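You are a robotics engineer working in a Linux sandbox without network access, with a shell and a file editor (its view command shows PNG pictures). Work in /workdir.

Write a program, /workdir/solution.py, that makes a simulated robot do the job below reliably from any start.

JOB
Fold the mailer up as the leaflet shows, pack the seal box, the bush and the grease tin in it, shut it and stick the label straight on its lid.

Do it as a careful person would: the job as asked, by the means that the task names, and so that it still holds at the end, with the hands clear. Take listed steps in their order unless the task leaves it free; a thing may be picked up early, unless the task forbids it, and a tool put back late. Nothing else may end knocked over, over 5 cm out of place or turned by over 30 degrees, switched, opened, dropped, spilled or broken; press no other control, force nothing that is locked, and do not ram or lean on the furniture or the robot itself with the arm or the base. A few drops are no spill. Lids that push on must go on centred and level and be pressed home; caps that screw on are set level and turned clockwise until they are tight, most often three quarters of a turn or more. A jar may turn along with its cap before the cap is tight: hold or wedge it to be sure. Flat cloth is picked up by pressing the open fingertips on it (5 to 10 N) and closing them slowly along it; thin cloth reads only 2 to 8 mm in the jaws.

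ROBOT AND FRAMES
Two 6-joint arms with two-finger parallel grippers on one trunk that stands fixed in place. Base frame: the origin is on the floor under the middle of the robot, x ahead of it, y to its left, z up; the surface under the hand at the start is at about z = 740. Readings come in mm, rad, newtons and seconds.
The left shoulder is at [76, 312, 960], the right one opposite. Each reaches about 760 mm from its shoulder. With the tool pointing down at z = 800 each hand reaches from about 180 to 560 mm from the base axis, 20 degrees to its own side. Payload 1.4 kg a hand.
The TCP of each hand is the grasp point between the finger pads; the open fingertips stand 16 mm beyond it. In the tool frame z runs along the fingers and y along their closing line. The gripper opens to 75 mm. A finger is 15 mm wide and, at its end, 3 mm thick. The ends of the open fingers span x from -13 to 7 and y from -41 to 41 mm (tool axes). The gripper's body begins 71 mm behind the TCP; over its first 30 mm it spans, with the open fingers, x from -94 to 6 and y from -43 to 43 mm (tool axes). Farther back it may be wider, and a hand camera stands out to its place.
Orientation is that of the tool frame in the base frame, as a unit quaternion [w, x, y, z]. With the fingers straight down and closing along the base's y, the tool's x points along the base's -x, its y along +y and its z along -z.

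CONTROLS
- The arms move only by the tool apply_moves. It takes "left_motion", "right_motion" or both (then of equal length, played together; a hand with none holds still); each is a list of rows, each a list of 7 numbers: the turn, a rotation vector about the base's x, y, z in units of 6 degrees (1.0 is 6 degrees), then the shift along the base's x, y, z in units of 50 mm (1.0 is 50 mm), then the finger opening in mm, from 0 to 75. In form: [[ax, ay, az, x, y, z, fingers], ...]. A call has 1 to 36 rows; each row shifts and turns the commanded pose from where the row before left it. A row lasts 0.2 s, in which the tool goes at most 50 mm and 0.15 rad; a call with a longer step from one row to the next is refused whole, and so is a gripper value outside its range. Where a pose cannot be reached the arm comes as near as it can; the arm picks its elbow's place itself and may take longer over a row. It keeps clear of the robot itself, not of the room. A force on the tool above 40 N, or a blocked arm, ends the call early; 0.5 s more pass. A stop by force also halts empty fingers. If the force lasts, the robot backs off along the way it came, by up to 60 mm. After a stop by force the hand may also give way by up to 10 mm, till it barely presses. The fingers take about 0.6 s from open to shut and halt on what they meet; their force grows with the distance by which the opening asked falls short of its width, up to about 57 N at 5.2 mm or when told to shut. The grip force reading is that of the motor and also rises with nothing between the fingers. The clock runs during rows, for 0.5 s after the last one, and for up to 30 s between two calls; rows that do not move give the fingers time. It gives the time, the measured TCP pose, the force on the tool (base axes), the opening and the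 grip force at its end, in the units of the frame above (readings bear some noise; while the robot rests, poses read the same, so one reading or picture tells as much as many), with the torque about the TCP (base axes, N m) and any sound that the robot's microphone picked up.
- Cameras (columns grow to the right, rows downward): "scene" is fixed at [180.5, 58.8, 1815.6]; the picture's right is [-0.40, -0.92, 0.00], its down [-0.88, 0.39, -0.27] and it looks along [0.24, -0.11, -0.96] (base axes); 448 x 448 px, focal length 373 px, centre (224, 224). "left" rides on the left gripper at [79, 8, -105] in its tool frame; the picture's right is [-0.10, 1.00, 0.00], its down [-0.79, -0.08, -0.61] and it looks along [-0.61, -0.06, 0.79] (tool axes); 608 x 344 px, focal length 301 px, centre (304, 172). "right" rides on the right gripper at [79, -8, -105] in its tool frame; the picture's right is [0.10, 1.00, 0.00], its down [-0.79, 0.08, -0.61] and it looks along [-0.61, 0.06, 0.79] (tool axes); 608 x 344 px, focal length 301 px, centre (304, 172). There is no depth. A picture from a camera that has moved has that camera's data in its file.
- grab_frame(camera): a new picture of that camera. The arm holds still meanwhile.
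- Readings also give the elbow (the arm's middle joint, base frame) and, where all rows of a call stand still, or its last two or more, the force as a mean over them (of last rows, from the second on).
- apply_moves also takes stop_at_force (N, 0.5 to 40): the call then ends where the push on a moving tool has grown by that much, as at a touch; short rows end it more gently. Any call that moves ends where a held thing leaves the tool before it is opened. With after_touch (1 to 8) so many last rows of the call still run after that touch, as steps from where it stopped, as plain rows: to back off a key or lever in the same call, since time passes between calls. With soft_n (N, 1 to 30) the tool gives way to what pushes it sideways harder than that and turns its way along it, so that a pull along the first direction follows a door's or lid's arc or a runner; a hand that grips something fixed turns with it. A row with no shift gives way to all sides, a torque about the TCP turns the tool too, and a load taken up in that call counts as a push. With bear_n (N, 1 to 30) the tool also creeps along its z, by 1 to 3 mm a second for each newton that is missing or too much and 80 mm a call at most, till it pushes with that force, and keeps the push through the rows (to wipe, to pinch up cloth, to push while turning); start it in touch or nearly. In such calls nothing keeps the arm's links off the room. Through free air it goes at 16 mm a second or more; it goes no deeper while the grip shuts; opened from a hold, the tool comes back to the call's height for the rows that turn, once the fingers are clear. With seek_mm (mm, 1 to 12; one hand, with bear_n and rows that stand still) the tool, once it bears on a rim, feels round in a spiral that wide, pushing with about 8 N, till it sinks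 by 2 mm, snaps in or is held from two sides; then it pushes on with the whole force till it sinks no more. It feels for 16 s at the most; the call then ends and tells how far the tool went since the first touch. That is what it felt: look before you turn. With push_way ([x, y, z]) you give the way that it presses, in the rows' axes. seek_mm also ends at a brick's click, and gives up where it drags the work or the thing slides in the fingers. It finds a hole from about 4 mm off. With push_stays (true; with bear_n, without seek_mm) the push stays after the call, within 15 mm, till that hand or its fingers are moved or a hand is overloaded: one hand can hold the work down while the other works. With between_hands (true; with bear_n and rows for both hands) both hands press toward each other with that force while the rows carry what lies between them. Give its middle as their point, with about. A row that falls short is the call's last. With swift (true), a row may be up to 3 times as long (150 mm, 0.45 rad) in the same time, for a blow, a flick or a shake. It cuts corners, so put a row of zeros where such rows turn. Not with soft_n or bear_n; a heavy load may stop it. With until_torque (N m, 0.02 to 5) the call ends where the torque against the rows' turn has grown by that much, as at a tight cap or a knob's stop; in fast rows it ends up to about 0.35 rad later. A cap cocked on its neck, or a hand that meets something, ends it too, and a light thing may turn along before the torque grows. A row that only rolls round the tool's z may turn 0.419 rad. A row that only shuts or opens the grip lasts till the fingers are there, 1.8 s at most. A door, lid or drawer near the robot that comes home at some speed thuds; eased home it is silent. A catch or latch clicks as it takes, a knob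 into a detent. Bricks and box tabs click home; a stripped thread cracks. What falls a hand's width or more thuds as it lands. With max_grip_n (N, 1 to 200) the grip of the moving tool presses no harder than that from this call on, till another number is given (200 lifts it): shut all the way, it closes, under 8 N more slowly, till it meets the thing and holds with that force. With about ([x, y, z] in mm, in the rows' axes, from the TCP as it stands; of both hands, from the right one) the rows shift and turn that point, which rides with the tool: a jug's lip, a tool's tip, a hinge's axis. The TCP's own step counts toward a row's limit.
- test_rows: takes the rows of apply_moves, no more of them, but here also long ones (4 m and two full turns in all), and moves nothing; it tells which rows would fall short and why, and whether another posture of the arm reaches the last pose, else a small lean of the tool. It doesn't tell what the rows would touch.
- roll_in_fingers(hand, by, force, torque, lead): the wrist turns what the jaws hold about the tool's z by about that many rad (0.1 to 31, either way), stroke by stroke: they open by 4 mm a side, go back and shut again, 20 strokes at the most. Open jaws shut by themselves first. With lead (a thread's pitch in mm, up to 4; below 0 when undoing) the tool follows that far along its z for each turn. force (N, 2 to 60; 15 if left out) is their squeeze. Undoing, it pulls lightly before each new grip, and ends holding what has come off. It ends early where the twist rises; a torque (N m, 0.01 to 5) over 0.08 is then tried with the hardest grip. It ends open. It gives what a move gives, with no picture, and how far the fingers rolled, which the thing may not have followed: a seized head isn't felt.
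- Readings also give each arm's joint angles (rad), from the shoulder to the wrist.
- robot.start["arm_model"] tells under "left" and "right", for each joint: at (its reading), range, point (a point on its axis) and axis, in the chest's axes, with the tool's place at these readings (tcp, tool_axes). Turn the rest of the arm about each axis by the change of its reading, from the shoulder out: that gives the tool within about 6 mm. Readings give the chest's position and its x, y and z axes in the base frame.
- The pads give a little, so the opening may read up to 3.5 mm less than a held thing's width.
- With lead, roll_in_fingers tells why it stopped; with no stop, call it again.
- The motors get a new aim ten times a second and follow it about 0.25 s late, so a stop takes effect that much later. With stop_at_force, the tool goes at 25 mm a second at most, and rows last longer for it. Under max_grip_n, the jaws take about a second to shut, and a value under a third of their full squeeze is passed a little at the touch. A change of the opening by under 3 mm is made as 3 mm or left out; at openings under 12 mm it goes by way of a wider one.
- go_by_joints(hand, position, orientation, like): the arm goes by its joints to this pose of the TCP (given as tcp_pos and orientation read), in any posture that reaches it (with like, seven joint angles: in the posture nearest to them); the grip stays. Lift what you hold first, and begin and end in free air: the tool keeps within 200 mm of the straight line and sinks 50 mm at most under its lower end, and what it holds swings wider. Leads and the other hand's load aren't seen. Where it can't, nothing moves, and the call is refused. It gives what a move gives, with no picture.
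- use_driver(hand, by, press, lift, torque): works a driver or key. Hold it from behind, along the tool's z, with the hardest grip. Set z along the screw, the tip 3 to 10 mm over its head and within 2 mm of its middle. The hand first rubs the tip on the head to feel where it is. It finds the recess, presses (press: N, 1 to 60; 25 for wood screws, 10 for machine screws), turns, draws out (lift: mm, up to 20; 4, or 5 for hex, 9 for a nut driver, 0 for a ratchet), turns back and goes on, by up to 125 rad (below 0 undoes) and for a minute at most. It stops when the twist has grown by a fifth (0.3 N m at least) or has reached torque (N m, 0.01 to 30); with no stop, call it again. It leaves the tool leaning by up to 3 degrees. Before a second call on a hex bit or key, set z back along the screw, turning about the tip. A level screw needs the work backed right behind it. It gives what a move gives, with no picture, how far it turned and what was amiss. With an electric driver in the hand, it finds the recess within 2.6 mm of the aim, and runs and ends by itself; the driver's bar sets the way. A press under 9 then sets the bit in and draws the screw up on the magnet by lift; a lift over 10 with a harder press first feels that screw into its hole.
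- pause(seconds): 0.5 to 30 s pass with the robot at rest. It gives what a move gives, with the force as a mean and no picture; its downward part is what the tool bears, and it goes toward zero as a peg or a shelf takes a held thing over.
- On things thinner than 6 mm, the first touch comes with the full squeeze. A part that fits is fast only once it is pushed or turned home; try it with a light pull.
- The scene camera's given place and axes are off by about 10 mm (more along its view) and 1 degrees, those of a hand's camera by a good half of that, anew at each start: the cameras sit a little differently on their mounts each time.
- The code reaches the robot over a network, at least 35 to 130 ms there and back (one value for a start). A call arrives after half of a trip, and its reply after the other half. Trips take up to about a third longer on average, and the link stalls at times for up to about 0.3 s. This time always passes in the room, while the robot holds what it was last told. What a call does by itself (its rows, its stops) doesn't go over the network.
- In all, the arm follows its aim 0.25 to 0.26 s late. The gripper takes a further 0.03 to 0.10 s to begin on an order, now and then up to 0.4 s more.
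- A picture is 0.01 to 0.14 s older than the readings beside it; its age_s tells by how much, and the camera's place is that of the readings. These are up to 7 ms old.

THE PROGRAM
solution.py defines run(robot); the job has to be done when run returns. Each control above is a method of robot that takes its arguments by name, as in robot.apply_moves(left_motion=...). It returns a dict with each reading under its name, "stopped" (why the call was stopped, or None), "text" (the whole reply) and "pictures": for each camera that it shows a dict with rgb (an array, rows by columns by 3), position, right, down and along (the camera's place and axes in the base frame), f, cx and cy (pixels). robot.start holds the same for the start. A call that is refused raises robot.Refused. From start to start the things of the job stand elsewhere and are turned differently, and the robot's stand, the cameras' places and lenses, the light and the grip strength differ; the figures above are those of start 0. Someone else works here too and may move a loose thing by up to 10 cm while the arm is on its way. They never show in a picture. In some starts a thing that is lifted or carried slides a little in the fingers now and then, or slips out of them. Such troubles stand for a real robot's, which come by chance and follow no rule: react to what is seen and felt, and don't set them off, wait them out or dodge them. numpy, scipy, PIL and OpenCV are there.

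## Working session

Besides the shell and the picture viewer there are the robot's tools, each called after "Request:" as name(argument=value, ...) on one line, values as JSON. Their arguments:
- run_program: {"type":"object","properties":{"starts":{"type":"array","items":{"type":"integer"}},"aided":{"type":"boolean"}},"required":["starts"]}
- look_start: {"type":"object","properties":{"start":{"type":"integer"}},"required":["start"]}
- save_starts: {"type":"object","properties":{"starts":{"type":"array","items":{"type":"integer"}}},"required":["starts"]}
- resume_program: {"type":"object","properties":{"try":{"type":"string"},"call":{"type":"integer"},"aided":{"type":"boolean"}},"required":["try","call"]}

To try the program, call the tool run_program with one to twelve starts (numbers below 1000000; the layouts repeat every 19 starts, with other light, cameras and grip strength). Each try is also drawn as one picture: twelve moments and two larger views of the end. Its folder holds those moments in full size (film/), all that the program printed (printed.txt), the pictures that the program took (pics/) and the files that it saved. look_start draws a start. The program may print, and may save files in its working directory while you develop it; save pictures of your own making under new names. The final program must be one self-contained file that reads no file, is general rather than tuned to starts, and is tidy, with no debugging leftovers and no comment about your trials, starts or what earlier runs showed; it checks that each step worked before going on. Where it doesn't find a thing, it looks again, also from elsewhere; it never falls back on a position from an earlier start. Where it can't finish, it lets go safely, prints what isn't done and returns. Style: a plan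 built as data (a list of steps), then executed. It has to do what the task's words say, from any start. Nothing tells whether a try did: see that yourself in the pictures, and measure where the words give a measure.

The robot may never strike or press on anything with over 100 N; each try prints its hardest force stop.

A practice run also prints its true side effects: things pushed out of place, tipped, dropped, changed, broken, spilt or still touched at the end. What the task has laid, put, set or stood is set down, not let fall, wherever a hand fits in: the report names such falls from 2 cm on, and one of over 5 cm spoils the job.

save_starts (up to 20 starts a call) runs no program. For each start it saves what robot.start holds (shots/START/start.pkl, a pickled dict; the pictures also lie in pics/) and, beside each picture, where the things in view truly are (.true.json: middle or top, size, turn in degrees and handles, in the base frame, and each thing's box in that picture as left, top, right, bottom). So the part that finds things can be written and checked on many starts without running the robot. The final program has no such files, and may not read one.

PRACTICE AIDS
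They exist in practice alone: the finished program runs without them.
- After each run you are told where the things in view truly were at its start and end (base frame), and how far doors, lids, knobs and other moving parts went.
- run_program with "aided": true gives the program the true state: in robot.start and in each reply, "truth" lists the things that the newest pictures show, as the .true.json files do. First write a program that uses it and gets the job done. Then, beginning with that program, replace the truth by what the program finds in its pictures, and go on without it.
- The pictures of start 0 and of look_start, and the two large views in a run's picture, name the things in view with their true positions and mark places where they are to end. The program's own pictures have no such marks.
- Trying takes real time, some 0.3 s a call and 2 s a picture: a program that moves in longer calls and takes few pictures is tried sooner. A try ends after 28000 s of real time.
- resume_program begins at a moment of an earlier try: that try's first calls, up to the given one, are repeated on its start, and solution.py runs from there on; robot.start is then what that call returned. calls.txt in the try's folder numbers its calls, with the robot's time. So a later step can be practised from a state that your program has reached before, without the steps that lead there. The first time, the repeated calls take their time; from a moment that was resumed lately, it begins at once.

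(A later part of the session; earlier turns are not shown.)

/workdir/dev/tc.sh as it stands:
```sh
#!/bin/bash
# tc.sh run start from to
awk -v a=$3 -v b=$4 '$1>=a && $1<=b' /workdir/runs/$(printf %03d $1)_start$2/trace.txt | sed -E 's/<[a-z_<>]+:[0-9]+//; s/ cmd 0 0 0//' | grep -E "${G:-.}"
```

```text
truly, at the start (base frame, mm): mailer middle [286.0, -100.0, 741.0], turned -92.0 degrees; seal box middle [438.0, 207.0, 748.0], turned 50.0 degrees; mailer inside top [290.0, -100.0, 743.0], turned -92.0 degrees; bush middle [397.0, 126.0, 749.0], turned 22.0 degrees; grease tin middle [444.0, 299.0, 749.0], turned 107.0 degrees; label middle [319.0, -447.0, 815.0], turned -61.0 degrees; mailer left inner wall middle [293.0, 86.0, 741.0], turned to 0.0 degrees (shut 90.0, open 0.0); mailer left wall top middle [292.0, 53.0, 741.0], turned to 0.0 degrees (shut 90.0, open 0.0); mailer left outer wall middle [290.0, 21.0, 741.0], turned to -0.0 degrees (shut 90.0, open 0.0); mailer left back ear middle [372.0, 8.0, 741.0], turned to 0.0 degrees (shut 90.0, open 0.0); mailer left front ear middle [208.0, 14.0, 741.0], turned to -0.0 degrees (shut 90.0, open 0.0); mailer left lid wing middle [456.0, -4.0, 741.0], turned to 0.0 degrees (shut 90.0, open 0.0); mailer back wall middle [370.0, -103.0, 741.0], turned to -0.0 degrees (shut 90.0, open 0.0); mailer right outer wall middle [282.0, -220.0, 741.0], turned to -0.0 degrees (shut 90.0, open 0.0); mailer right back ear middle [365.0, -214.0, 741.0], turned to 0.0 degrees (shut 90.0, open 0.0); mailer front wall middle [203.0, -97.0, 741.0], turned to 0.0 degrees (shut 90.0, open 0.0)
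truly, at the end (base frame, mm): mailer middle [286.0, -100.0, 741.0], turned -92.0 degrees; mailer inside top [290.0, -100.0, 743.0], turned -92.0 degrees; label middle [319.0, -447.0, 815.0], turned -61.0 degrees; label feeder middle [352.0, -429.0, 777.0], turned -61.0 degrees; mailer right inner wall middle [280.0, -285.0, 741.0], turned to 0.0 degrees (shut 90.0, open 0.0); mailer right wall top middle [281.0, -253.0, 741.0], turned to 0.0 degrees (shut 90.0, open 0.0); mailer right outer wall middle [282.0, -220.0, 741.0], turned to -0.0 degrees (shut 90.0, open 0.0); mailer right back ear middle [365.0, -214.0, 741.0], turned to 0.0 degrees (shut 90.0, open 0.0); mailer right front ear middle [200.0, -208.0, 741.0], turned to -0.0 degrees (shut 90.0, open 0.0); mailer right lid wing middle [449.0, -207.0, 741.0], turned to 0.0 degrees (shut 90.0, open 0.0); mailer left inner wall middle [293.0, 86.0, 741.0], turned to 0.0 degrees (shut 90.0, open 0.0); mailer back wall middle [370.0, -103.0, 741.0], turned to -0.0 degrees (shut 90.0, open 0.0); mailer front wall middle [203.0, -97.0, 741.0], turned to 0.0 degrees (shut 90.0, open 0.0); mailer left wall top middle [292.0, 53.0, 741.0], turned to 0.0 degrees (shut 90.0, open 0.0); mailer lid middle [452.0, -105.0, 741.0], turned to -0.0 degrees (shut 90.0, open 0.0); mailer left outer wall middle [290.0, 21.0, 741.0], turned to -0.0 degrees (shut 90.0, open 0.0)
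truly, parts that move: mailer left inner wall turns from 90 (shut) to 0 (open) degrees: 0 at the start, 0 to 0 on the way, 0 at the end; mailer left wall top turns from 90 (shut) to 0 (open) degrees: 0 at the start, 0 to 0 on the way, 0 at the end; mailer left outer wall turns from 90 (shut) to 0 (open) degrees: -0 at the start, -0 to -0 on the way, -0 at the end; mailer left back ear turns from 90 (shut) to 0 (open) degrees: 0 at the start, 0 to 0 on the way, 0 at the end; mailer left front ear turns from 90 (shut) to 0 (open) degrees: -0 at the start, -0 to -0 on the way, -0 at the end; mailer left lid wing turns from 90 (shut) to 0 (open) degrees: 0 at the start, 0 to 0 on the way, 0 at the end; mailer back wall turns from 90 (shut) to 0 (open) degrees: -0 at the start, -0 to -0 on the way, -0 at the end; mailer right outer wall turns from 90 (shut) to 0 (open) degrees: -0 at the start, -0 to -0 on the way, -0 at the end

start 15: the program ran to its end; ended at 1756 s after 948 calls; force stops 1, the hardest at 40 N; side effects: none; picture: runs/084_start15/film.png
truly, at the start (base frame, mm): mailer middle [341.0, 0.0, 741.0], turned -103.0 degrees; seal box middle [256.0, 249.0, 748.0], turned 165.0 degrees; mailer inside top [345.0, 0.0, 743.0], turned -103.0 degrees; bush middle [334.0, 325.0, 749.0], turned -108.0 degrees; grease tin middle [504.0, 176.0, 749.0], turned 29.0 degrees; label middle [420.0, -254.0, 815.0], turned -114.0 degrees; mailer right front ear middle [236.0, -90.0, 741.0], turned to -0.0 degrees (shut 90.0, open 0.0); mailer front wall middle [260.0, 19.0, 741.0], turned to 0.0 degrees (shut 90.0, open 0.0); mailer left inner wall middle [382.0, 182.0, 741.0], turned to 0.0 degrees (shut 90.0, open 0.0); mailer right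 outer wall middle [315.0, -117.0, 741.0], turned to -0.0 degrees (shut 90.0, open 0.0); mailer right wall top middle [307.0, -149.0, 741.0], turned to 0.0 degrees (shut 90.0, open 0.0); mailer left wall top middle [375.0, 150.0, 741.0], turned to 0.0 degrees (shut 90.0, open 0.0); mailer right inner wall middle [300.0, -181.0, 741.0], turned to 0.0 degrees (shut 90.0, open 0.0); mailer left outer wall middle [367.0, 118.0, 741.0], turned to -0.0 degrees (shut 90.0, open 0.0); mailer right back ear middle [397.0, -126.0, 741.0], turned to 0.0 degrees (shut 90.0, open 0.0); mailer back wall middle [423.0, -18.0, 741.0], turned to -0.0 degrees (shut 90.0, open 0.0)
truly, at the end (base frame, mm): mailer middle [540.0, 218.0, 741.0], turned -68.0 degrees; seal box middle [557.0, 182.0, 751.0], turned -157.0 degrees; bush middle [505.0, 228.0, 752.0], turned -117.0 degrees; grease tin middle [540.0, 272.0, 752.0], turned 53.0 degrees; label middle [420.0, -254.0, 815.0], turned -114.0 degrees; mailer left lid wing middle [509.0, 291.0, 817.0], turned to 92.8 degrees (shut 90.0, open 0.0); mailer left wall top middle [506.0, 299.0, 801.0], turned to 82.7 degrees (shut 90.0, open 0.0); label feeder middle [454.0, -269.0, 777.0], turned -114.0 degrees; mailer left outer wall middle [505.0, 302.0, 771.0], turned to 89.6 degrees (shut 90.0, open 0.0); mailer tuck flap middle [497.0, 200.0, 848.0], turned to 81.1 degrees (shut 90.0, open 0.0); mailer left inner wall middle [507.0, 296.0, 772.0], turned to 96.5 degrees (shut 90.0, open 0.0); mailer front wall middle [490.0, 198.0, 771.0], turned to 90.6 degrees (shut 90.0, open 0.0); mailer lid middle [552.0, 223.0, 833.0], turned to 52.1 degrees (shut 90.0, open 0.0); mailer back wall middle [590.0, 239.0, 771.0], turned to 89.4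 degrees (shut 90.0, open 0.0); mailer right inner wall middle [572.0, 141.0, 772.0], turned to 94.5 degrees (shut 90.0, open 0.0); mailer right outer wall middle [574.0, 134.0, 771.0], turned to 89.5 degrees (shut 90.0, open 0.0)
truly, parts that move: mailer right front ear turns from 90 (shut) to 0 (open) degrees: -0 at the start, -0 to 161.5 on the way, 89.5 at the end; mailer front wall turns from 90 (shut) to 0 (open) degrees: 0 at the start, 0 to 118 on the way, 90.6 at the end; mailer left inner wall turns from 90 (shut) to 0 (open) degrees: 0 at the start, 0 to 108.4 on the way, 96.5 at the end; mailer right outer wall turns from 90 (shut) to 0 (open) degrees: -0 at the start, -0 to 90.8 on the way, 89.5 at the end; mailer right wall top turns from 90 (shut) to 0 (open) degrees: 0 at the start, -0.2 to 98 on the way, 84.8 at the end; mailer left wall top turns from 90 (shut) to 0 (open) degrees: 0 at the start, -0.2 to 98.1 on the way, 82.7 at the end; mailer right inner wall turns from 90 (shut) to 0 (open) degrees: 0 at the start, 0 to 110.6 on the way, 94.5 at the end; mailer left outer wall turns from 90 (shut) to 0 (open) degrees: -0 at the start, -0 to 90.6 on the way, 89.6 at the end

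start 18: the program ran to its end; ended at 1568 s after 814 calls; force stops 0; side effects: none; picture: runs/084_start18/film.png
truly, at the start (base frame, mm): mailer middle [371.0, -14.0, 741.0], turned -95.0 degrees; seal box middle [305.0, 251.0, 748.0], turned 58.0 degrees; mailer inside top [375.0, -14.0, 743.0], turned -95.0 degrees; bush middle [252.0, 155.0, 749.0], turned -147.0 degrees; grease tin middle [412.0, 361.0, 749.0], turned 136.0 degrees; label middle [413.0, -334.0, 815.0], turned -122.0 degrees; mailer right front ear middle [280.0, -118.0, 741.0], turned to -0.0 degrees (shut 90.0, open 0.0); mailer right outer wall middle [361.0, -134.0, 741.0], turned to -0.0 degrees (shut 90.0, open 0.0); mailer right wall top middle [359.0, -166.0, 741.0], turned to 0.0 degrees (shut 90.0, open 0.0); mailer right inner wall middle [356.0, -199.0, 741.0], turned to 0.0 degrees (shut 90.0, open 0.0); mailer front wall middle [288.0, -7.0, 741.0], turned to 0.0 degrees (shut 90.0, open 0.0); mailer left front ear middle [298.0, 104.0, 741.0], turned to -0.0 degrees (shut 90.0, open 0.0); mailer right back ear middle [444.0, -131.0, 741.0], turned to 0.0 degrees (shut 90.0, open 0.0); mailer left inner wall middle [386.0, 171.0, 741.0], turned to 0.0 degrees (shut 90.0, open 0.0); mailer left wall top middle [383.0, 139.0, 741.0], turned to 0.0 degrees (shut 90.0, open 0.0); mailer left outer wall middle [381.0, 107.0, 741.0], turned to -0.0 degrees (shut 90.0, open 0.0)
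truly, at the end (base frame, mm): label middle [450.0, 80.0, 801.0], turned -51.0 degrees; label feeder middle [445.0, -355.0, 777.0], turned -122.0 degrees; mailer left outer wall middle [373.0, 171.0, 771.0], turned to 89.6 degrees (shut 90.0, open 0.0); mailer lid middle [432.0, 102.0, 799.0], turned to 91.0 degrees (shut 90.0, open 0.0); mailer back wall middle [472.0, 137.0, 771.0], turned to 91.0 degrees (shut 90.0, open 0.0); mailer tuck flap middle [393.0, 69.0, 771.0], turned to 88.6 degrees (shut 90.0, open 0.0); mailer front wall middle [390.0, 67.0, 771.0], turned to 89.4 degrees (shut 90.0, open 0.0); mailer right wall top middle [488.0, 35.0, 800.0], turned to 92.6 degrees (shut 90.0, open 0.0); mailer right inner wall middle [486.0, 38.0, 771.0], turned to 86.7 degrees (shut 90.0, open 0.0); mailer right outer wall middle [491.0, 33.0, 771.0], turned to 89.5 degrees (shut 90.0, open 0.0); mailer right front ear middle [465.0, 16.0, 770.0], turned to 89.5 degrees (shut 90.0, open 0.0)
truly, parts that move: mailer right front ear turns from 90 (shut) to 0 (open) degrees: -0 at the start, -0 to 164.6 on the way, 89.5 at the end; mailer right outer wall turns from 90 (shut) to 0 (open) degrees: -0 at the start, -0 to 90.5 on the way, 89.5 at the end; mailer right wall top turns from 90 (shut) to 0 (open) degrees: 0 at the start, 0 to 97.6 on the way, 92.6 at the end; mailer right inner wall turns from 90 (shut) to 0 (open) degrees: 0 at the start, 0 to 110.5 on the way, 86.7 at the end; mailer front wall turns from 90 (shut) to 0 (open) degrees: 0 at the start, 0 to 126.1 on the way, 89.4 at the end; mailer left front ear turns from 90 (shut) to 0 (open) degrees: -0 at the start, -0 to 167.4 on the way, 89.5 at the end; mailer right back ear turns from 90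 (shut) to 0 (open) degrees: 0 at the start, -6.7 to 172 on the way, 89.6 at the end; mailer left inner wall turns from 90 (shut) to 0 (open) degrees: 0 at the start, 0 to 109.7 on the way, 97.2 at the end
```

```bash
cd /workdir; wc -l dev/src/*.py; V='^=.*ok|ready|^off| go \(|aim|aside|click|raised in|detour|watch| at \[(?!.*BAD)' N=70 W=220 dev/lg.py 84 14
```

```text
   327 dev/src/1_arm.py
   415 dev/src/2_see.py
   179 dev/src/2_things.py
   326 dev/src/3_cell.py
   333 dev/src/4_fold.py
   131 dev/src/5_lid.py
   165 dev/src/6_pack.py
   152 dev/src/7_label.py
   214 dev/src/8_place.py
   134 dev/src/9_plan.py
  2376 total
#### 14 
82 slide [296 -98 -92] [330 -40 -90]
!! 85 [stopped in row 4 (right hand): force on tool passed its limit at 85 N
bend back wall up: stopped in row 4 (right hand): force on tool passed its limit at 85 N
=96 t=184 bend back wall up FAILED
96 slide [294 -98 -92] [330 -40 -90]
!! 99 [stopped in row 4 (right hand): force on tool passed its limit at 81 N
bend back wall up: stopped in row 4 (right hand): force on tool passed its limit at 81 N
=110 t=205 bend back wall up FAILED
110 slide [294 -98 -92] [330 -40 -90]
!! 113 [stopped in row 3 (right hand): force on tool passed its limit at 73 N
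bend back wall up: stopped in row 3 (right hand): force on tool passed its limit at 73 N
=124 t=226 bend back wall up FAILED
124 slide [294 -98 -92] [330 -40 -90]
!! 127 [stopped in row 4 (right hand): force on tool passed its limit at 83 N
bend back wall up: stopped in row 4 (right hand): force on tool passed its limit at 83 N
=138 t=248 bend back wall up FAILED
138 slide [294 -97 -92] [330 -40 -90]
!! 141 [stopped in row 4 (right hand): force on tool passed its limit at 83 N
bend back wall up: stopped in row 4 (right hand): force on tool passed its limit at 83 N
=152 t=269 bend back wall up FAILED
152 slide [294 -98 -92] [330 -40 -90]
!! 155 [stopped in row 4 (right hand): force on tool passed its limit at 76 N
bend back wall up: stopped in row 4 (right hand): force on tool passed its limit at 76 N
=166 t=290 bend back wall up FAILED
Stopped: 6 tries to bend back wall up have failed
```

```bash
cd /workdir; cat dev/src/4_fold.py
```

```text
# ---------------------------------------------------------------- moves on the card

def landing(way, height=45):
    """Waypoints that come down on `way` from above and then exert its force."""
    return [raised(way, height), raised(way, 10), raised(way, 0, 6), way._replace(pace=6)]


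def hold(cell, side, u, v, head=0, lean=30, grip=60, force=15):
    """Holds the card down on the table with two fingertips."""
    point = (u, v, CARD + 7 * abs(sind(lean)))
    cell.move({side: landing(cell.side(side).way(point, attitude(head, lean), grip, force=-UP * force), 60)})


def let_go(cell, *sides, height=60):
    cell.move({side: [raised(cell.arms[side].goal, 0), raised(cell.arms[side].goal, height)] for side in sides})


# Where an edge of the blank is pinched, the hand's heading there, and which finger is the outer one.
FRONT_EDGE, BACK_EDGE = ((50, -112.5), 3, 1), ((96, 110.3), -6, -1)


def bend_up(cell, side, edge, head, finger, tilt):
    """One finger pins the card behind a crease while the other, pressed on its edge, lifts that."""
    head += finger * (0, 3, -3)[len(cell.failures) % 3]
    arm, frame, axes = cell.arms[side], cell.side(side), attitude(head, 3, 2.5 * finger)
    out, pinch = axes[:, 1] * finger, abs(edge[1]) - 61
    middle = vec(*edge, 2.4) + out * (3.5 - 37.5)
    cell.move({side: [raised(frame.way(middle, axes, 75), 60), raised(frame.way(middle, axes, 75), 24, 20)]}, still=1)
    frame = cell.aim(side)
    press = frame.way(middle, axes, 75, force=-25 * UP)
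    press = press._replace(load=np.r_[press.load[:3], np.cross(frame.turn @ -out * 0.018, press.load[:3])])
    cell.move({side: landing(press)[1:]}, still=1, grip_force=15)
    cell.move({side: [press._replace(grip=pinch)]})
    pin = middle + UP - out * 35
    ways = [frame.way(pin, attitude(head, 3, -angle * finger), arm.width, -finger, -25 * UP, 9 if angle else 0.8)
            for angle in np.linspace(0, tilt, 5)]
    cell.move({side: [way._replace(grip=pinch) for way in ways]}, still=5)
    loose, clear = ways[-1]._replace(grip=75), frame.way(pin + 14 * UP, attitude(head, 3, -0.8 * tilt * finger), 75, -finger, pace=15)
    cell.move({side: [loose] * 3 + [raised(loose, 0, 9), clear, raised(clear, 60)]}, grip_force=200)


def radial(angle):
    """The way out along the back wall at this angle, and the way in which it folds further."""
    return vec(0, cosd(angle), sind(angle)), vec(0, -sind(angle), cosd(angle))


def lift_back_wall(cell, side, peak=108):
    """Raises the back wall and lid by a finger's pad, slid under a wing like a spatula."""
    frame, start = cell.side(side), cell.mailer.folds["back wall"]

    def spatula(angle, depth=28, drop=0, push=0):
        axes = rx(np.interp(angle, (45, 108), (0, 45))) @ attitude(-90, 12, -58)
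        out, on = radial(angle)
        point = vec(129, 54, 1.5) + 112 * out - drop * on + depth * axes[:, 2]
        return frame.way(point, axes, 75, -1, on * push, 12)

    hold(cell, -side, 64, -22, lean=35, grip=40, force=18)
    entry = spatula(start, -25, 12)
    cell.move({side: [raised(entry, 50), entry, spatula(start, 25, 8)]})
    cell.move({side: [spatula(angle, min(56, 28 + 1.5 * (angle - start)), push=min(1.5, (angle - start) / 15))
                      for angle in np.linspace(start, peak, 12)]})
    cell.move({side: [spatula(angle, 56) for angle in np.linspace(peak, 45, 8)] + [spatula(45, -30, 12)]})
    cell.move({side: [frame.shifted(cell.arms[side].goal, 30, -60, 30)]})
    let_go(cell, -side)


def blend(angle, table):
    """The tool's attitude at this angle, from rows of angle, head, lean and tilt."""
    angles, *columns = zip(*table)
    return attitude(*(np.interp(angle, angles, column) for column in columns))


def behind(point, inward, axes, gap=0):
    """Where the shut fingers' end is when it stands `gap` off the card's outer face at `point`."""
    return point - inward * (gap + CARD / 2 + np.abs(inward @ axes[:, :2]) @ (7, 3))


def sweep(cell, side, pusher, start, end, push, most, step=14):
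    """Pushes a flap round, raising or easing the push by what the soft arm is behind or ahead."""
    angle, last, stalls = start, start, 0
    while stalls < 3:
        goal = min(end, max(last, angle + step))
        cell.move({side: [pusher(a, push=push) for a in np.linspace(last, goal, 3)[1:]]})
        way = pusher(goal, push=1)
        lag = (way.tip - cell.arms[side].pose()[0]) @ unit(way.load[:3]) + 0.4 * push
        angle = goal - lag / ((way.tip - pusher(goal - 1).tip) @ unit(way.load[:3]))
        if goal == end and lag < 2:
            break
        stalls += (goal < last + 2) * (1.5 if push == most else 0.5)
        last, push = goal, np.clip(push + 0.17 * lag, 0.3, most)
    return angle


def dwell(cell, side, seconds):
    cell.move({side: [cell.arms[side].goal]}, still=int(5 * seconds))


def ease_back(pusher, reached, rest, gap):
    """Waypoints that follow a flap back to where it rests, and leave it."""
    return [pusher(angle) for angle in np.linspace(reached - 6, min(rest, reached - 6), 6)] + [pusher(min(rest, reached - 6), gap)]


def crease_back_wall(cell, side, peak=142):
    """Pushes the leaning back wall and lid over forward, so that they stand upright when let go."""
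    frame, start = cell.side(side), cell.mailer.folds["back wall"]

    def pusher(angle, gap=0, push=0):
        axes = attitude(-90, np.interp(angle, (45, 85), (14, 0)), -50)
        out, on = radial(angle)
        if angle < 90:
            point = vec(129, 61 + 17 * cosd(angle), 1.5) + 135 * out + 84 * axes[:, 2]
        else:
            point = vec(65, 61, 1.5) + 81 * out - 2 * on
        return frame.way(point - gap * on, axes, 0, force=on * push, pace=14)

    hold(cell, -side, 178, 0, grip=75)
    entry = pusher(start, 14)
    outside = frame.shifted(entry, 95, -10, 10)
    cell.move({side: [frame.shifted(outside, 25, -110, 80), raised(outside, 20), outside, entry]})
    cell.move({side: [pusher(angle, push=(angle - 40) / 40) for angle in np.linspace(start, 110, 9)]})
    reached = sweep(cell, side, pusher, 110, peak, 2.5, 5)
    dwell(cell, side, 14)
    ways = ease_back(pusher, reached, 70, 14)
    cell.move({side: ways + [frame.shifted(ways[-1], 110, 0, 30)]})
    let_go(cell, -side)


def crease_front_wall(cell, side, peak=128, tilt=27):
    """Scoops up the front wall's raised edge with a pad and pushes the wall over, so that it stands when let go."""
    frame, start = cell.side(side), cell.mailer.folds["front wall"]
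    bite = np.clip((58.5 * sind(start) - 4) / cosd(tilt), 3, 12)

    def pusher(angle, gap=0, push=0):
        axes = attitude(0, np.interp(angle, (40, 110), (26, 40)), tilt)
        edge, inward = frame.spot("front wall", 40, -112.5, {"front wall": angle})
        edge, out = edge - inward * CARD / 2, vec(0, -cosd(angle), sind(angle))
        slant, depth = max(0, 90 - tilt - angle), np.interp(angle, (15, 35, 63, 100), (bite, bite - 2, bite + 2, 14))
        point = edge + depth * rx(tilt) @ -UP + gap * axes[:, 1] if slant else edge - depth * out - gap * inward
        return frame.way(point * (1, 1, 0) + UP * max(point[2], 4), axes, 30, 1,
                         push * (inward - out * 0.6 * np.tan(np.radians(slant))), 12)

    hold(cell, -side, 28, 25, -8, 40, 36, 19)
    cell.move({side: [raised(pusher(start, 12), 70), raised(pusher(start, 12), 18, 20)]}, still=1)
    frame = cell.aim(side)
    cell.move({side: [pusher(start, 12)._replace(pace=6), pusher(start)._replace(pace=6), pusher(start, push=3.5)]})
    reached = sweep(cell, side, pusher, start, peak, 3.5, 7)
    dwell(cell, side, 14)
    ways = ease_back(pusher, reached, 72, 10)
    cell.move({side: ways + [raised(ways[-1], 60)]})
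    let_go(cell, -side)


EAR_SWEEPS = {"back": (1, [(0, -78, 5, -50), (50, -105, 12, -50), (100, -118, 28, -50), (125, -120, 30, -40), (170, -108, 30, -22)]),
              "front": (-1, [(50, 30, 40, 30), (85, 15, 46, 8), (170, 15, 46, 0)])}


def crease_ear(cell, side, end, peak=170):
    """Pushes an ear round until it nearly lies against its wall, so that it stays square when let go."""
    frame, (sign, attitudes) = cell.side(side), EAR_SWEEPS[end]
    ear, wall = end + " ear", end + " wall"
    start = frame.folds[ear]

    def pusher(angle, gap=0, push=0):
        axes = blend(angle, attitudes)
        standing = np.interp(angle, (start, start + 25, 100, 170), (frame.folds[wall], 83, 83, 62))
        point, inward = frame.spot(ear, 123, 77 * sign, {ear: angle, wall: standing})
        return frame.way(behind(point, inward, axes, gap), axes, 0, force=inward * push, pace=14)

    hold(cell, -side, 30, 0, 0, 38, 44, 20)
    entry = pusher(start, 12)
    outside = frame.shifted(entry, 32, 0, 5)
    cell.move({side: [frame.shifted(outside, 25, -15 - 15 * sign, 70), outside, entry]})
    reached = sweep(cell, side, pusher, start, peak, 1.2, 4, 22)
    dwell(cell, side, 3)
    ways = ease_back(pusher, reached, 90, 10)
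    cell.move({side: ways + [frame.shifted(ways[-1], 25, -10 - 10 * sign, 60)]})
    let_go(cell, -side)


def wall_grasp(frame, wall, grip=0, tilt=0, back=0, push=0):
    """The pose that holds the front wall at this angle, with the mailer tipped back by `tilt`."""
    hinge, axes = vec(0, 54, 0), rx(90 - wall - tilt) @ attitude(0, 33)
    point = hinge + rx(-tilt) @ (frame.spot("front wall", 40, -88, {"front wall": wall})[0] - hinge)
    return frame.way(point - back * axes[:, 2], axes, grip, force=-UP * push, pace=40 if back else 12)


def take_front_wall(cell, side):
    frame = cell.side(side)
    wall = frame.folds["front wall"]
    cell.move({side: [wall_grasp(frame, wall, 46, back=60), wall_grasp(frame, wall, 46)]})
    cell.move({side: [wall_grasp(frame, wall)]}, still=5, grip_force=15)


def hold_front_wall(cell, side):
    take_front_wall(cell, side)
    cell.move({side: [wall_grasp(cell.side(side), 87, push=14)]})


def free_front_wall(cell, side):
    frame = cell.side(side)
    cell.move({side: [wall_grasp(frame, 87, 46)] * 4 + [wall_grasp(frame, 87, 46, back=70)]}, grip_force=200)


def press_ears(cell, side, force=18):
    """Stands the front and back walls upright: the fingers' sloping edges press on two ears and draw them in.

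    Both cameras then watch the walls while the hand rolls toward the one that lags.
    """
    arm, frame, walls = cell.arms[side], cell.side(side), ["front wall", "back wall"]

    def presser(angles, push=0):
        starts = [frame.folds[wall] for wall in walls]
        first, now = (np.array([frame.spot(wall.replace("wall", "ear"), 126, 100.8 * sign, {wall: angle})[0]
                                for wall, sign, angle in zip(walls, (-1, 1), pair)]) for pair in (starts, angles))
        grip = now[1, 1] - now[0, 1] - max(4, first[1, 1] - first[0, 1] - 75)
        roll = np.degrees(np.arctan2(now[1, 2] - now[0, 2], now[1, 1] - now[0, 1] + 6))
        return frame.way(now.mean(0) + (-13, 0, 5), rx(roll) @ attitude(180, -46), max(grip, 13), force=-UP * push, pace=6)

    above = presser([frame.folds[wall] for wall in walls])
    cell.travel({side: raised(above, 70)})
    cell.move({side: [raised(above, 25, 20)]}, free=True, still=1)
    frame = cell.aim(side, walls)
    start, told = vec(*(frame.folds[wall] for wall in walls)), vec(86, 86)
    cell.move({side: [raised(presser(start), 8, 6)]}, free=True)
    cell.move({side: [presser(start)] + [presser(angles, force) for angles in np.linspace(start, told, 8)]})
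    if arm.shortfall()[2] > 18:
        raise Trouble("the fingers have missed the ears")
    mailer = cell.mailer.changed(folds=zip(walls, told))
    for _ in range(5):
        mailer = cell.watch(mailer, walls + ["lid"] + [name for name in PANELS if name.endswith("ear")])
        seen = vec(*(mailer.folds[wall] for wall in walls))
        if seen.min() > 88.5:
            break
        told += np.clip(90.5 - 0.3 * np.ptp(seen) - seen, -5, 6)
        cell.move({side: [presser(told, force)]}, still=1)


ROLL_ATTITUDES = [(20, -90, 10, -55), (90, -90, 20, -42), (135, -90, 28, -25), (180, -90, 28, -8), (240, -90, 28, 0)]
UNLATCHED = {"outer wall": 52, "wall top": 42, "inner wall": 62}


def side_pusher(frame):
    """The angle of a side wall's far end, and the poses in which a finger leads it up and over the ears."""
    outer = frame.folds["outer wall"]
    start = outer + frame.folds["wall top"] + frame.folds["inner wall"]

    def pusher(angle, gap=0, push=0):
        axes = blend(angle, ROLL_ATTITUDES)
        up = np.interp(angle, (start, max(start + 93 - outer, 125)), (outer, 92))
        folds = {"outer wall": up, "wall top": (angle - up) / 2, "inner wall": (angle - up) / 2}
        point, inward = frame.spot("inner wall", np.interp(angle, (50, 100), (212.4, 195)), -6, folds)
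        point = (point - inward * (CARD / 2 + gap) + axes[:, 2] * np.interp(angle, (45, 100), (14, 0))
                 - axes[:, 1] * np.interp(angle, (45, 135, 200), (5, 3, 0)))
        point[2] = max(point[2] + np.interp(angle, (135, 180), (0, 3)), 3)
        return frame.way(point, axes, np.interp(angle, (110, 175, 200, 235, 270), (0, 70, 70, 33, 10)), 1, inward * push, 14)

    return max(start, 8), pusher


def clear_wing(cell, side):
    """Pushes a lid wing back, out of the way of the side wall."""
    frame = cell.side(side)
    edge = frame.spot("lid wing", 129, 178, {"back wall": 90})[0]
    near, far = (frame.way((118, v, 116), attitude(-90, 25, -50), 0, pace=15) for v in (edge[1] - 32, 72))
    cell.move({side: [frame.shifted(near, 30, -10, 25, pace=40), near, far, far, frame.shifted(near, 60, 0, 15)]})


def raise_side(cell, side, peak=125):
    """Half raises a side wall: one hand tips the mailer back so that a finger of the other gets under it."""
    frame, holder = cell.side(side), cell.side(-side)
    start, pusher = side_pusher(frame)
    entry, wall = pusher(start), frame.folds["front wall"]
    outside = frame.shifted(entry, 32, 0, 0)
    cell.clicked = False
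    take_front_wall(cell, -side)
    if cell.mailer.walled:
        cell.move({-side: [wall_grasp(holder, wall, push=8)]})
        clear_wing(cell, side)
    cell.move({side: [raised(outside, 70), raised(outside, 15)]})
    cell.move({-side: [wall_grasp(holder, wall, tilt=tilt) for tilt in (8, 16)]})
    cell.move({side: [frame.pushing(way, 0, 0, -1.5) for way in (outside, entry)]})
    cell.move({-side: [wall_grasp(holder, wall, tilt=8), raised(wall_grasp(holder, wall), -5, 8), wall_grasp(holder, 87, push=14)]})
    reached = sweep(cell, side, pusher, start, peak, 1, 4, 20)
    dwell(cell, side, 3)
    ways = ease_back(pusher, reached, 55, 15)
    cell.move({side: ways + [raised(ways[-1], 50)]})
    free_front_wall(cell, -side)


def astride(frame, height, grip, push=0, pace=8):
    return frame.way((87 - max(0, grip / 2 - 5), -6, height), attitude(-90, 28), grip, force=-UP * push, pace=pace)


def roll_side(cell, side):
    """Rolls a side wall, half raised or sprung back from an earlier try, over the ears, and latches it."""
    frame, first = cell.side(side), -side not in cell.mailer.walled
    start, pusher = side_pusher(frame)
    (press_ears if first else hold_front_wall)(cell, -side)
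    if first and side not in cell.mailer.walled:
        clear_wing(cell, side)
    if side in cell.mailer.walled:
        over = frame.shifted(astride(frame, 40, 44), 12, 0, 0, pace=12)
        cell.move({side: [raised(over, 60), over]})
    elif frame.folds["wall top"] + frame.folds["inner wall"] > 85:
        ways = [frame.way((91, -6, height), attitude(-90, 28, tilt), grip, -1, (-2.5, 0, -push), 9)
                for height, tilt, grip, push in ((44, -32, 66, 0), (38, 0, 45, 2), (27, 0, 30, 2))]
        cell.move({side: [frame.shifted(ways[0], 48, 0, 50), frame.shifted(ways[0], 48, 0, 0), *ways]})
    else:
        cell.move({side: [raised(pusher(start, 14), 40), pusher(start, 14)]})
        sweep(cell, side, pusher, start, 215, 1, 4, 20)
        cell.move({side: [pusher(225, push=2), pusher(238, push=1.5)]})
    cell.mailer = cell.mailer.changed(folds={f"{NAME[side]} {name}": angle for name, angle in UNLATCHED.items()})
    latch_side(cell, side, frame)
    let_go(cell, side, height=70)
    (let_go if first else free_front_wall)(cell, -side)


def latch_side(cell, side, frame):
    """Squeezes the inner wall's tabs across the floor, then draws them down into their slots with a light grip."""
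    way = partial(astride, frame)
    for height, force in ((10, 28), (30, 9), (18, 45), (30, 11), (18, 57), (30, 13)):
        cell.move({side: [way(height, 28, 5 * (height < 20)), way(height, 28)]}, grip_force=200)
        cell.move({side: [way(height, 0)]}, still=5, grip_force=force)
        if 32 < cell.arms[side].width < 64:
            raise Trouble("the inner wall has not gone over the ears")
        if height > 10:
            low = way(max(10, height - 10), 0, 1.8 * min(force, 9), 3)
            cell.move({side: [way(height, 0)] * 2 + [low]}, still=1, grip_force=min(force, 10))
        cell.move({side: [cell.arms[side].goal._replace(grip=22, load=np.zeros(6))]}, still=1, grip_force=200)
        if cell.clicked:
            break
```

```bash
cd /workdir; cat dev/src/8_place.py; dev/tc.sh 84 14 82 88 | cut -c1-330
```

```text
# ---------------------------------------------------------------- making room

USUAL_PLACE, SLIDE_COST = vec(430, -20, -92), 25
PLACES = block(np.arange(294, 511, 12), np.arange(-130, 201, 15), np.arange(-114, -65, 6))


class Rehearsal(Cell):
    """A stand-in for the cell that notes the hands' poses instead of moving them."""

    def __init__(self, cell, mailer):
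        vars(self).update(vars(cell), arms=deepcopy(cell.arms), mailer=mailer, parts={}, poses={RIGHT: [], LEFT: []})
        self.home()
        self.poses = {RIGHT: [], LEFT: []}

    def move(self, paths, by_joints=False, free=False, still=0, grip_force=None):
        for side, ways in paths.items():
            arm = self.arms[side]
            self.poses[side] += ways
            arm.goal, arm.width = ways[-1], 66
            arm.joints = arm.aim = arm.joints_for(arm.goal.tip, arm.goal.axes)

    def travel(self, goals, still=0):
        self.move({side: [way] for side, way in goals.items()})

    def aim(self, side, creases=()):
        return self.side(side)

    def watch(self, mailer, creases):
        return mailer.changed(folds=dict.fromkeys(creases, 90))

    def grips(self, side, name):
        return True


def placed(places, points):
    """Points given in the mailer's frame, for each of these places of it."""
    turns = Rotation.from_rotvec(np.outer(places[:, 2], UP), degrees=True).as_matrix()
    return points @ turns.transpose(0, 2, 1) + (places * (1, 1, 0) + TABLE * UP)[:, None], turns


def thinned(points, axis):
    """Of the points in each 8 mm column along this axis, the one that is least along it."""
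    points = points[np.argsort(points[:, axis])]
    columns = np.round(np.delete(points, axis, 1) / 8) @ (1, 1000)
    return points[np.unique(columns, return_index=True)[1]]


class Needs:
    """What a step asks of the mailer's place: the hands' poses, and the space that they and the card take."""

    def __init__(self, cell, action, arguments, mailer):
        stand_in = Rehearsal(cell, mailer)
        action(stand_in, *arguments)
        self.arguments, self.poses = arguments, {}
        for side, ways in ((side, ways) for side, ways in stand_in.poses.items() if ways):
            arm, axes = cell.arms[side], np.array([way.axes for way in ways])
            tcps = np.array([way.tip for way in ways]) - axes @ TIP
            joints = np.array([arm.joints_for(way.tip, way.axes) for way in ways])
            wound = joints + [arm.wind_up(angles, way.load) for angles, way in zip(joints, ways)]
            self.poses[side] = ((tcps - mailer.origin) @ mailer.axes, mailer.axes.T @ axes,
                                np.array([joints, wound]) - arm.inverse(tcps, axes))
        hands = np.concatenate([hand_points(way) for ways in stand_in.poses.values() for way in ways])
        told = np.concatenate([hand_points(cell.arms[side].told(way))
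                               for side, ways in stand_in.poses.items() for way in ways] + [hands])
        hands, told, card = ((points - mailer.origin) @ mailer.axes for points in (hands, told, mailer.surface(7)))
        low = thinned(np.r_[hands, card], 2)
        self.space = np.r_[low[norm(low[:, :2] / (150, 100)) > 1], thinned(told[(told[:, 2] > 36) & (told[:, 1] < -90)], 1)]
        self.feet = thinned(np.r_[hands[hands[:, 2] < 5], block((-91, 91), (-75, 54), (0,))], 2)
        self.everywhere = self.rooms(cell, PLACES)

    def rooms(self, cell, places):
        """For each place, how many mm or hundredths of a rad the step has to spare there."""
        rooms = cell.table.behind_edge(placed(places, self.feet)[0]).min(1)
        for side, (tcps, axes, offsets) in self.poses.items():
            tcps, turns = placed(places, tcps)
            joints = cell.arms[side].inverse(tcps, turns[:, None] @ axes)[:, None] + offsets
            rooms = np.minimum(rooms, 100 * joint_margin(joints).min((1, 2)))
        near = rooms > -8
        if near.any():
            rooms[near] = np.minimum(rooms[near], cell.table.gap(placed(places[near], self.space)[0]) - 4)
        return rooms


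def rehearse(cell, plan):
    """Works out what each step needs, and the room that it has at each place on the table."""
    mailer = Mailer(USUAL_PLACE)
    for step in plan:
        cell.needs[step.title] = [Needs(cell, step.sketch or step.action, arguments, mailer) for arguments in step.ways]
        mailer = mailer.changed(folds=step.creases)


def schedule(cell, steps, slides):
    """For each of these steps, the mailer's place and the way to do it, with much room and few slides in all.

    The more `slides` have just been made, the less another is worth; so is a way that has failed near that place.
    """
    here = cell.mailer.place
    places, low = np.r_[[here], PLACES], (cell.mailer.surface(14) - cell.mailer.origin) @ cell.mailer.axes
    rooms = [np.array([np.r_[needs.rooms(cell, places[:1]), needs.everywhere - 2] for needs in cell.needs[step.title]])
             for step in steps]
    for arguments, place in cell.failures:
        room, near = rooms[0][steps[0].ways.index(arguments)], norm((places - place) * (1, 1, 4)) < 35
        room[near] = room[near].clip(max=25) - 7
    totals = [np.zeros(len(places))]
    for room in rooms[::-1]:
        room = room.max(0)
        totals.insert(0, (26 - room).clip(0) ** 2 / 12 + 30 * (6 - room).clip(0) - 0.02 * room
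                      + np.minimum(totals[0], totals[0].min() + SLIDE_COST))
    totals[0][1:] += SLIDE_COST * 2 ** slides + 0.05 * norm((PLACES - here) * (1, 1, 4))
    for _ in range(60):
        best = np.argmin(totals[0])
        gaps = cell.table.gap(placed(np.linspace(here, places[best], 8), low)[0])
        if gaps.min() >= min(gaps[0] - 3, 8):
            break
        totals[0][best] += 1000
    chosen = []
    for step, room, total in zip(steps, rooms, totals):
        if total[best] > total.min() + SLIDE_COST:
            best = np.argmin(total + 0.05 * norm((places - places[best]) * (1, 1, 4)))
        chosen.append((places[best], cell.needs[step.title][np.argmax(room[:, best].clip(max=25))]))
    return chosen


def slide_by_wall(cell, shift):
    """Carries the mailer along the table by a finished side wall, as far as an arm reaches. Returns how far."""
    def grasp(side, lean, share):
        return anchor_grasp(Side(cell.mailer.changed(shift * share), side), lean)._replace(grip=0)

    def merit(side, lean, share):
        room = min(cell.arms[side].room(cell.side(side).shifted(grasp(side, lean, k), 0, -20 * up, 55 * up))
                   for k in (0, share) for up in (0, 0.5, 1))
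        return min(room, 12) + 0.03 * room + 5 * share + 0.1 * lean

    side, lean, share = max(product(cell.mailer.walled, (50, 36, 22), (0.3, 0.6, 1)), key=lambda choice: merit(*choice))
    if merit(side, lean, share) < 10:
        return slide_by_pressing(cell, shift)
    end = grasp(side, lean, share)
    cell.park(-side)
    anchor(cell, side, 0, lean)
    cell.move({side: [end]}, still=1)
    cell.move({side: [end._replace(grip=38)] * 3 + [withdrawn(raised(end, 40), 25, 38)]}, grip_force=200)
    return shift * share


def slide_by_pressing(cell, shift):
    """Drags the mailer along the table under the fingertips of both hands, as far as they reach. Returns how far."""
    mailer = cell.mailer
    card = mailer.surface(10)
    if mailer.folds["lid"] > 70:
        spots, card = [(72, 0, LID_HEIGHT)], card[:0]
    else:
        spots = [(u, v, CARD) for u, v in ((140, 20), (140, -15), (50, 10), (20, 10))]
        if mailer.folds["back wall"] < 4:
            spots.append((70, 165, CARD))
        card = card[card[:, 2] > TABLE + 8]

    def presser(side, share, spot, head, lean):
        return Side(mailer.changed(shift * share), side).way(spot + UP * 7 * sind(lean), attitude(head, lean), 40,
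                                                             force=-8 * UP, pace=12)

    def options(side, share):
        for pose in product(spots, (0, -30, 30, -60), (5, 24, 42)):
            start, end = presser(side, 0, *pose), presser(side, share, *pose)
            room = min(*map(cell.arms[side].room, (start, end, raised(start, 60), raised(end, 60))), 2 * hand_gap(start, card))
            yield min(room, 11) + 0.1 * min(room, 25) + 0.02 * pose[0][0], share, pose

    def merit(pair):
        right, left = (presser(side, 0, *option[2]) for side, option in zip(NAME, pair))
        return pair[0][0] + pair[1][0] + 6 * pair[0][1] + min(hand_gap(right, hand_points(left)), 30)

    pair = max((pair for share in (0.4, 1) for pair in product(*(sorted(options(side, share))[-8:] for side in NAME))), key=merit)
    paths = {side: [presser(side, share * k, *pose) for k in (0, 0.3, 0.6, 0.85, 1, 1)] for side, (_, share, pose) in zip(NAME, pair)}
    drags = {side: 3 * unit(path[-1].tip - path[0].tip) for side, path in paths.items()}
    cell.home()
    cell.travel({side: raised(path[0], 60) for side, path in paths.items()})
    cell.move({side: landing(path[0]) for side, path in paths.items()})
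    for k in range(1, 6):
        cell.move({side: [path[k]._replace(load=path[k].load + np.r_[drags[side], 0, 0, 0])] for side, path in paths.items()})
        for side, arm in cell.arms.items():
            drag = drags[side] + 0.2 * arm.shortfall() * (1, 1, 0)
            drags[side] = unit(drag) * min(norm(drag), 9)
    cell.move({side: path[-1:] for side, path in paths.items()})
    let_go(cell, RIGHT, LEFT)
    return shift * pair[0][1]


def slide(cell, place):
    by_wall = cell.mailer.walled and cell.mailer.folds["lid"] < 70
    cell.look(shift=(slide_by_wall if by_wall else slide_by_pressing)(cell, place - cell.mailer.place))


def make_room(cell, steps):
    """Clears the parts away and slides the mailer till the first of these steps can be done. Returns its arguments."""
    slides = 0
    for _ in range(12):
        chosen = schedule(cell, steps, slides)
        place, needs = chosen[0]
        card = (cell.mailer.surface(14) - cell.mailer.origin) @ cell.mailer.axes
        swept = np.concatenate([*placed(np.linspace(cell.mailer.place, place, 6), card)[0]]
                               + [placed(spot[None], later.space)[0][0] for spot, later in chosen])
        cell.keep_clear = thinned(swept[swept[:, 2] < TABLE + 28], 2)
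        in_the_way = [name for name, spot in cell.parts.items()
                      if distance_to(part_rim(name, spot), cell.keep_clear).min() < 16]
        if in_the_way and steps[0].action is not pack:
            move_aside(cell, in_the_way[0])
        elif (place != cell.mailer.place).any():
            slide(cell, place)
            slides += 1
        else:
            cell.home()
            return needs.arguments
    raise Trouble("the mailer does not go where there is room for the step")
82 set_down:8 L at -619 -15 52 err -1 1 2 F 1 -1 1 w 35 g 0
83 travel:2 R at 147 -42 214 err -2 -1 -1 F -1 -1 0 w 75 g 0
83 travel:2 L at -155 -40 216 err -3 0 1 F -1 -2 0 w 75 g 0
84 travel:2 R at 140 -15 67 err 0 0 -1 F 0 1 0 w 40 g 0
84 travel:2 L at -139 22 64 err 1 2 1 F 0 0 0 w 40 g 0
85 slide_by_pressing:31 R at 143 -20 35 err 3 -5 27 cmd 0 0 -8 F 0 -1 0 w 40 g 0
85 slide_by_pressing:31 L at -140 19 16 err 0 -1 13 cmd 0 0 -8 F -1 -1 1 w 40 g 0
86 back_off:14 R at 143 -18 35 err 0 2 0 F 0 0 0 w 58 g 0
86 back_off:14 l at -140 19 16 err 0 0 0 cmd 0 0 -8 F 0 0 0 w 40 g 0
87 back_off:14 R at 171 -14 113 err 0 5 -2 F 1 0 0 w 58 g 0
87 back_off:14 l at -140 19 16 err 0 0 0 cmd 0 0 -8 F 0 0 0 w 40 g 0
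88 back_off:14 L at -140 19 16 err 0 0 0 F 1 0 0 w 58 g 0
```

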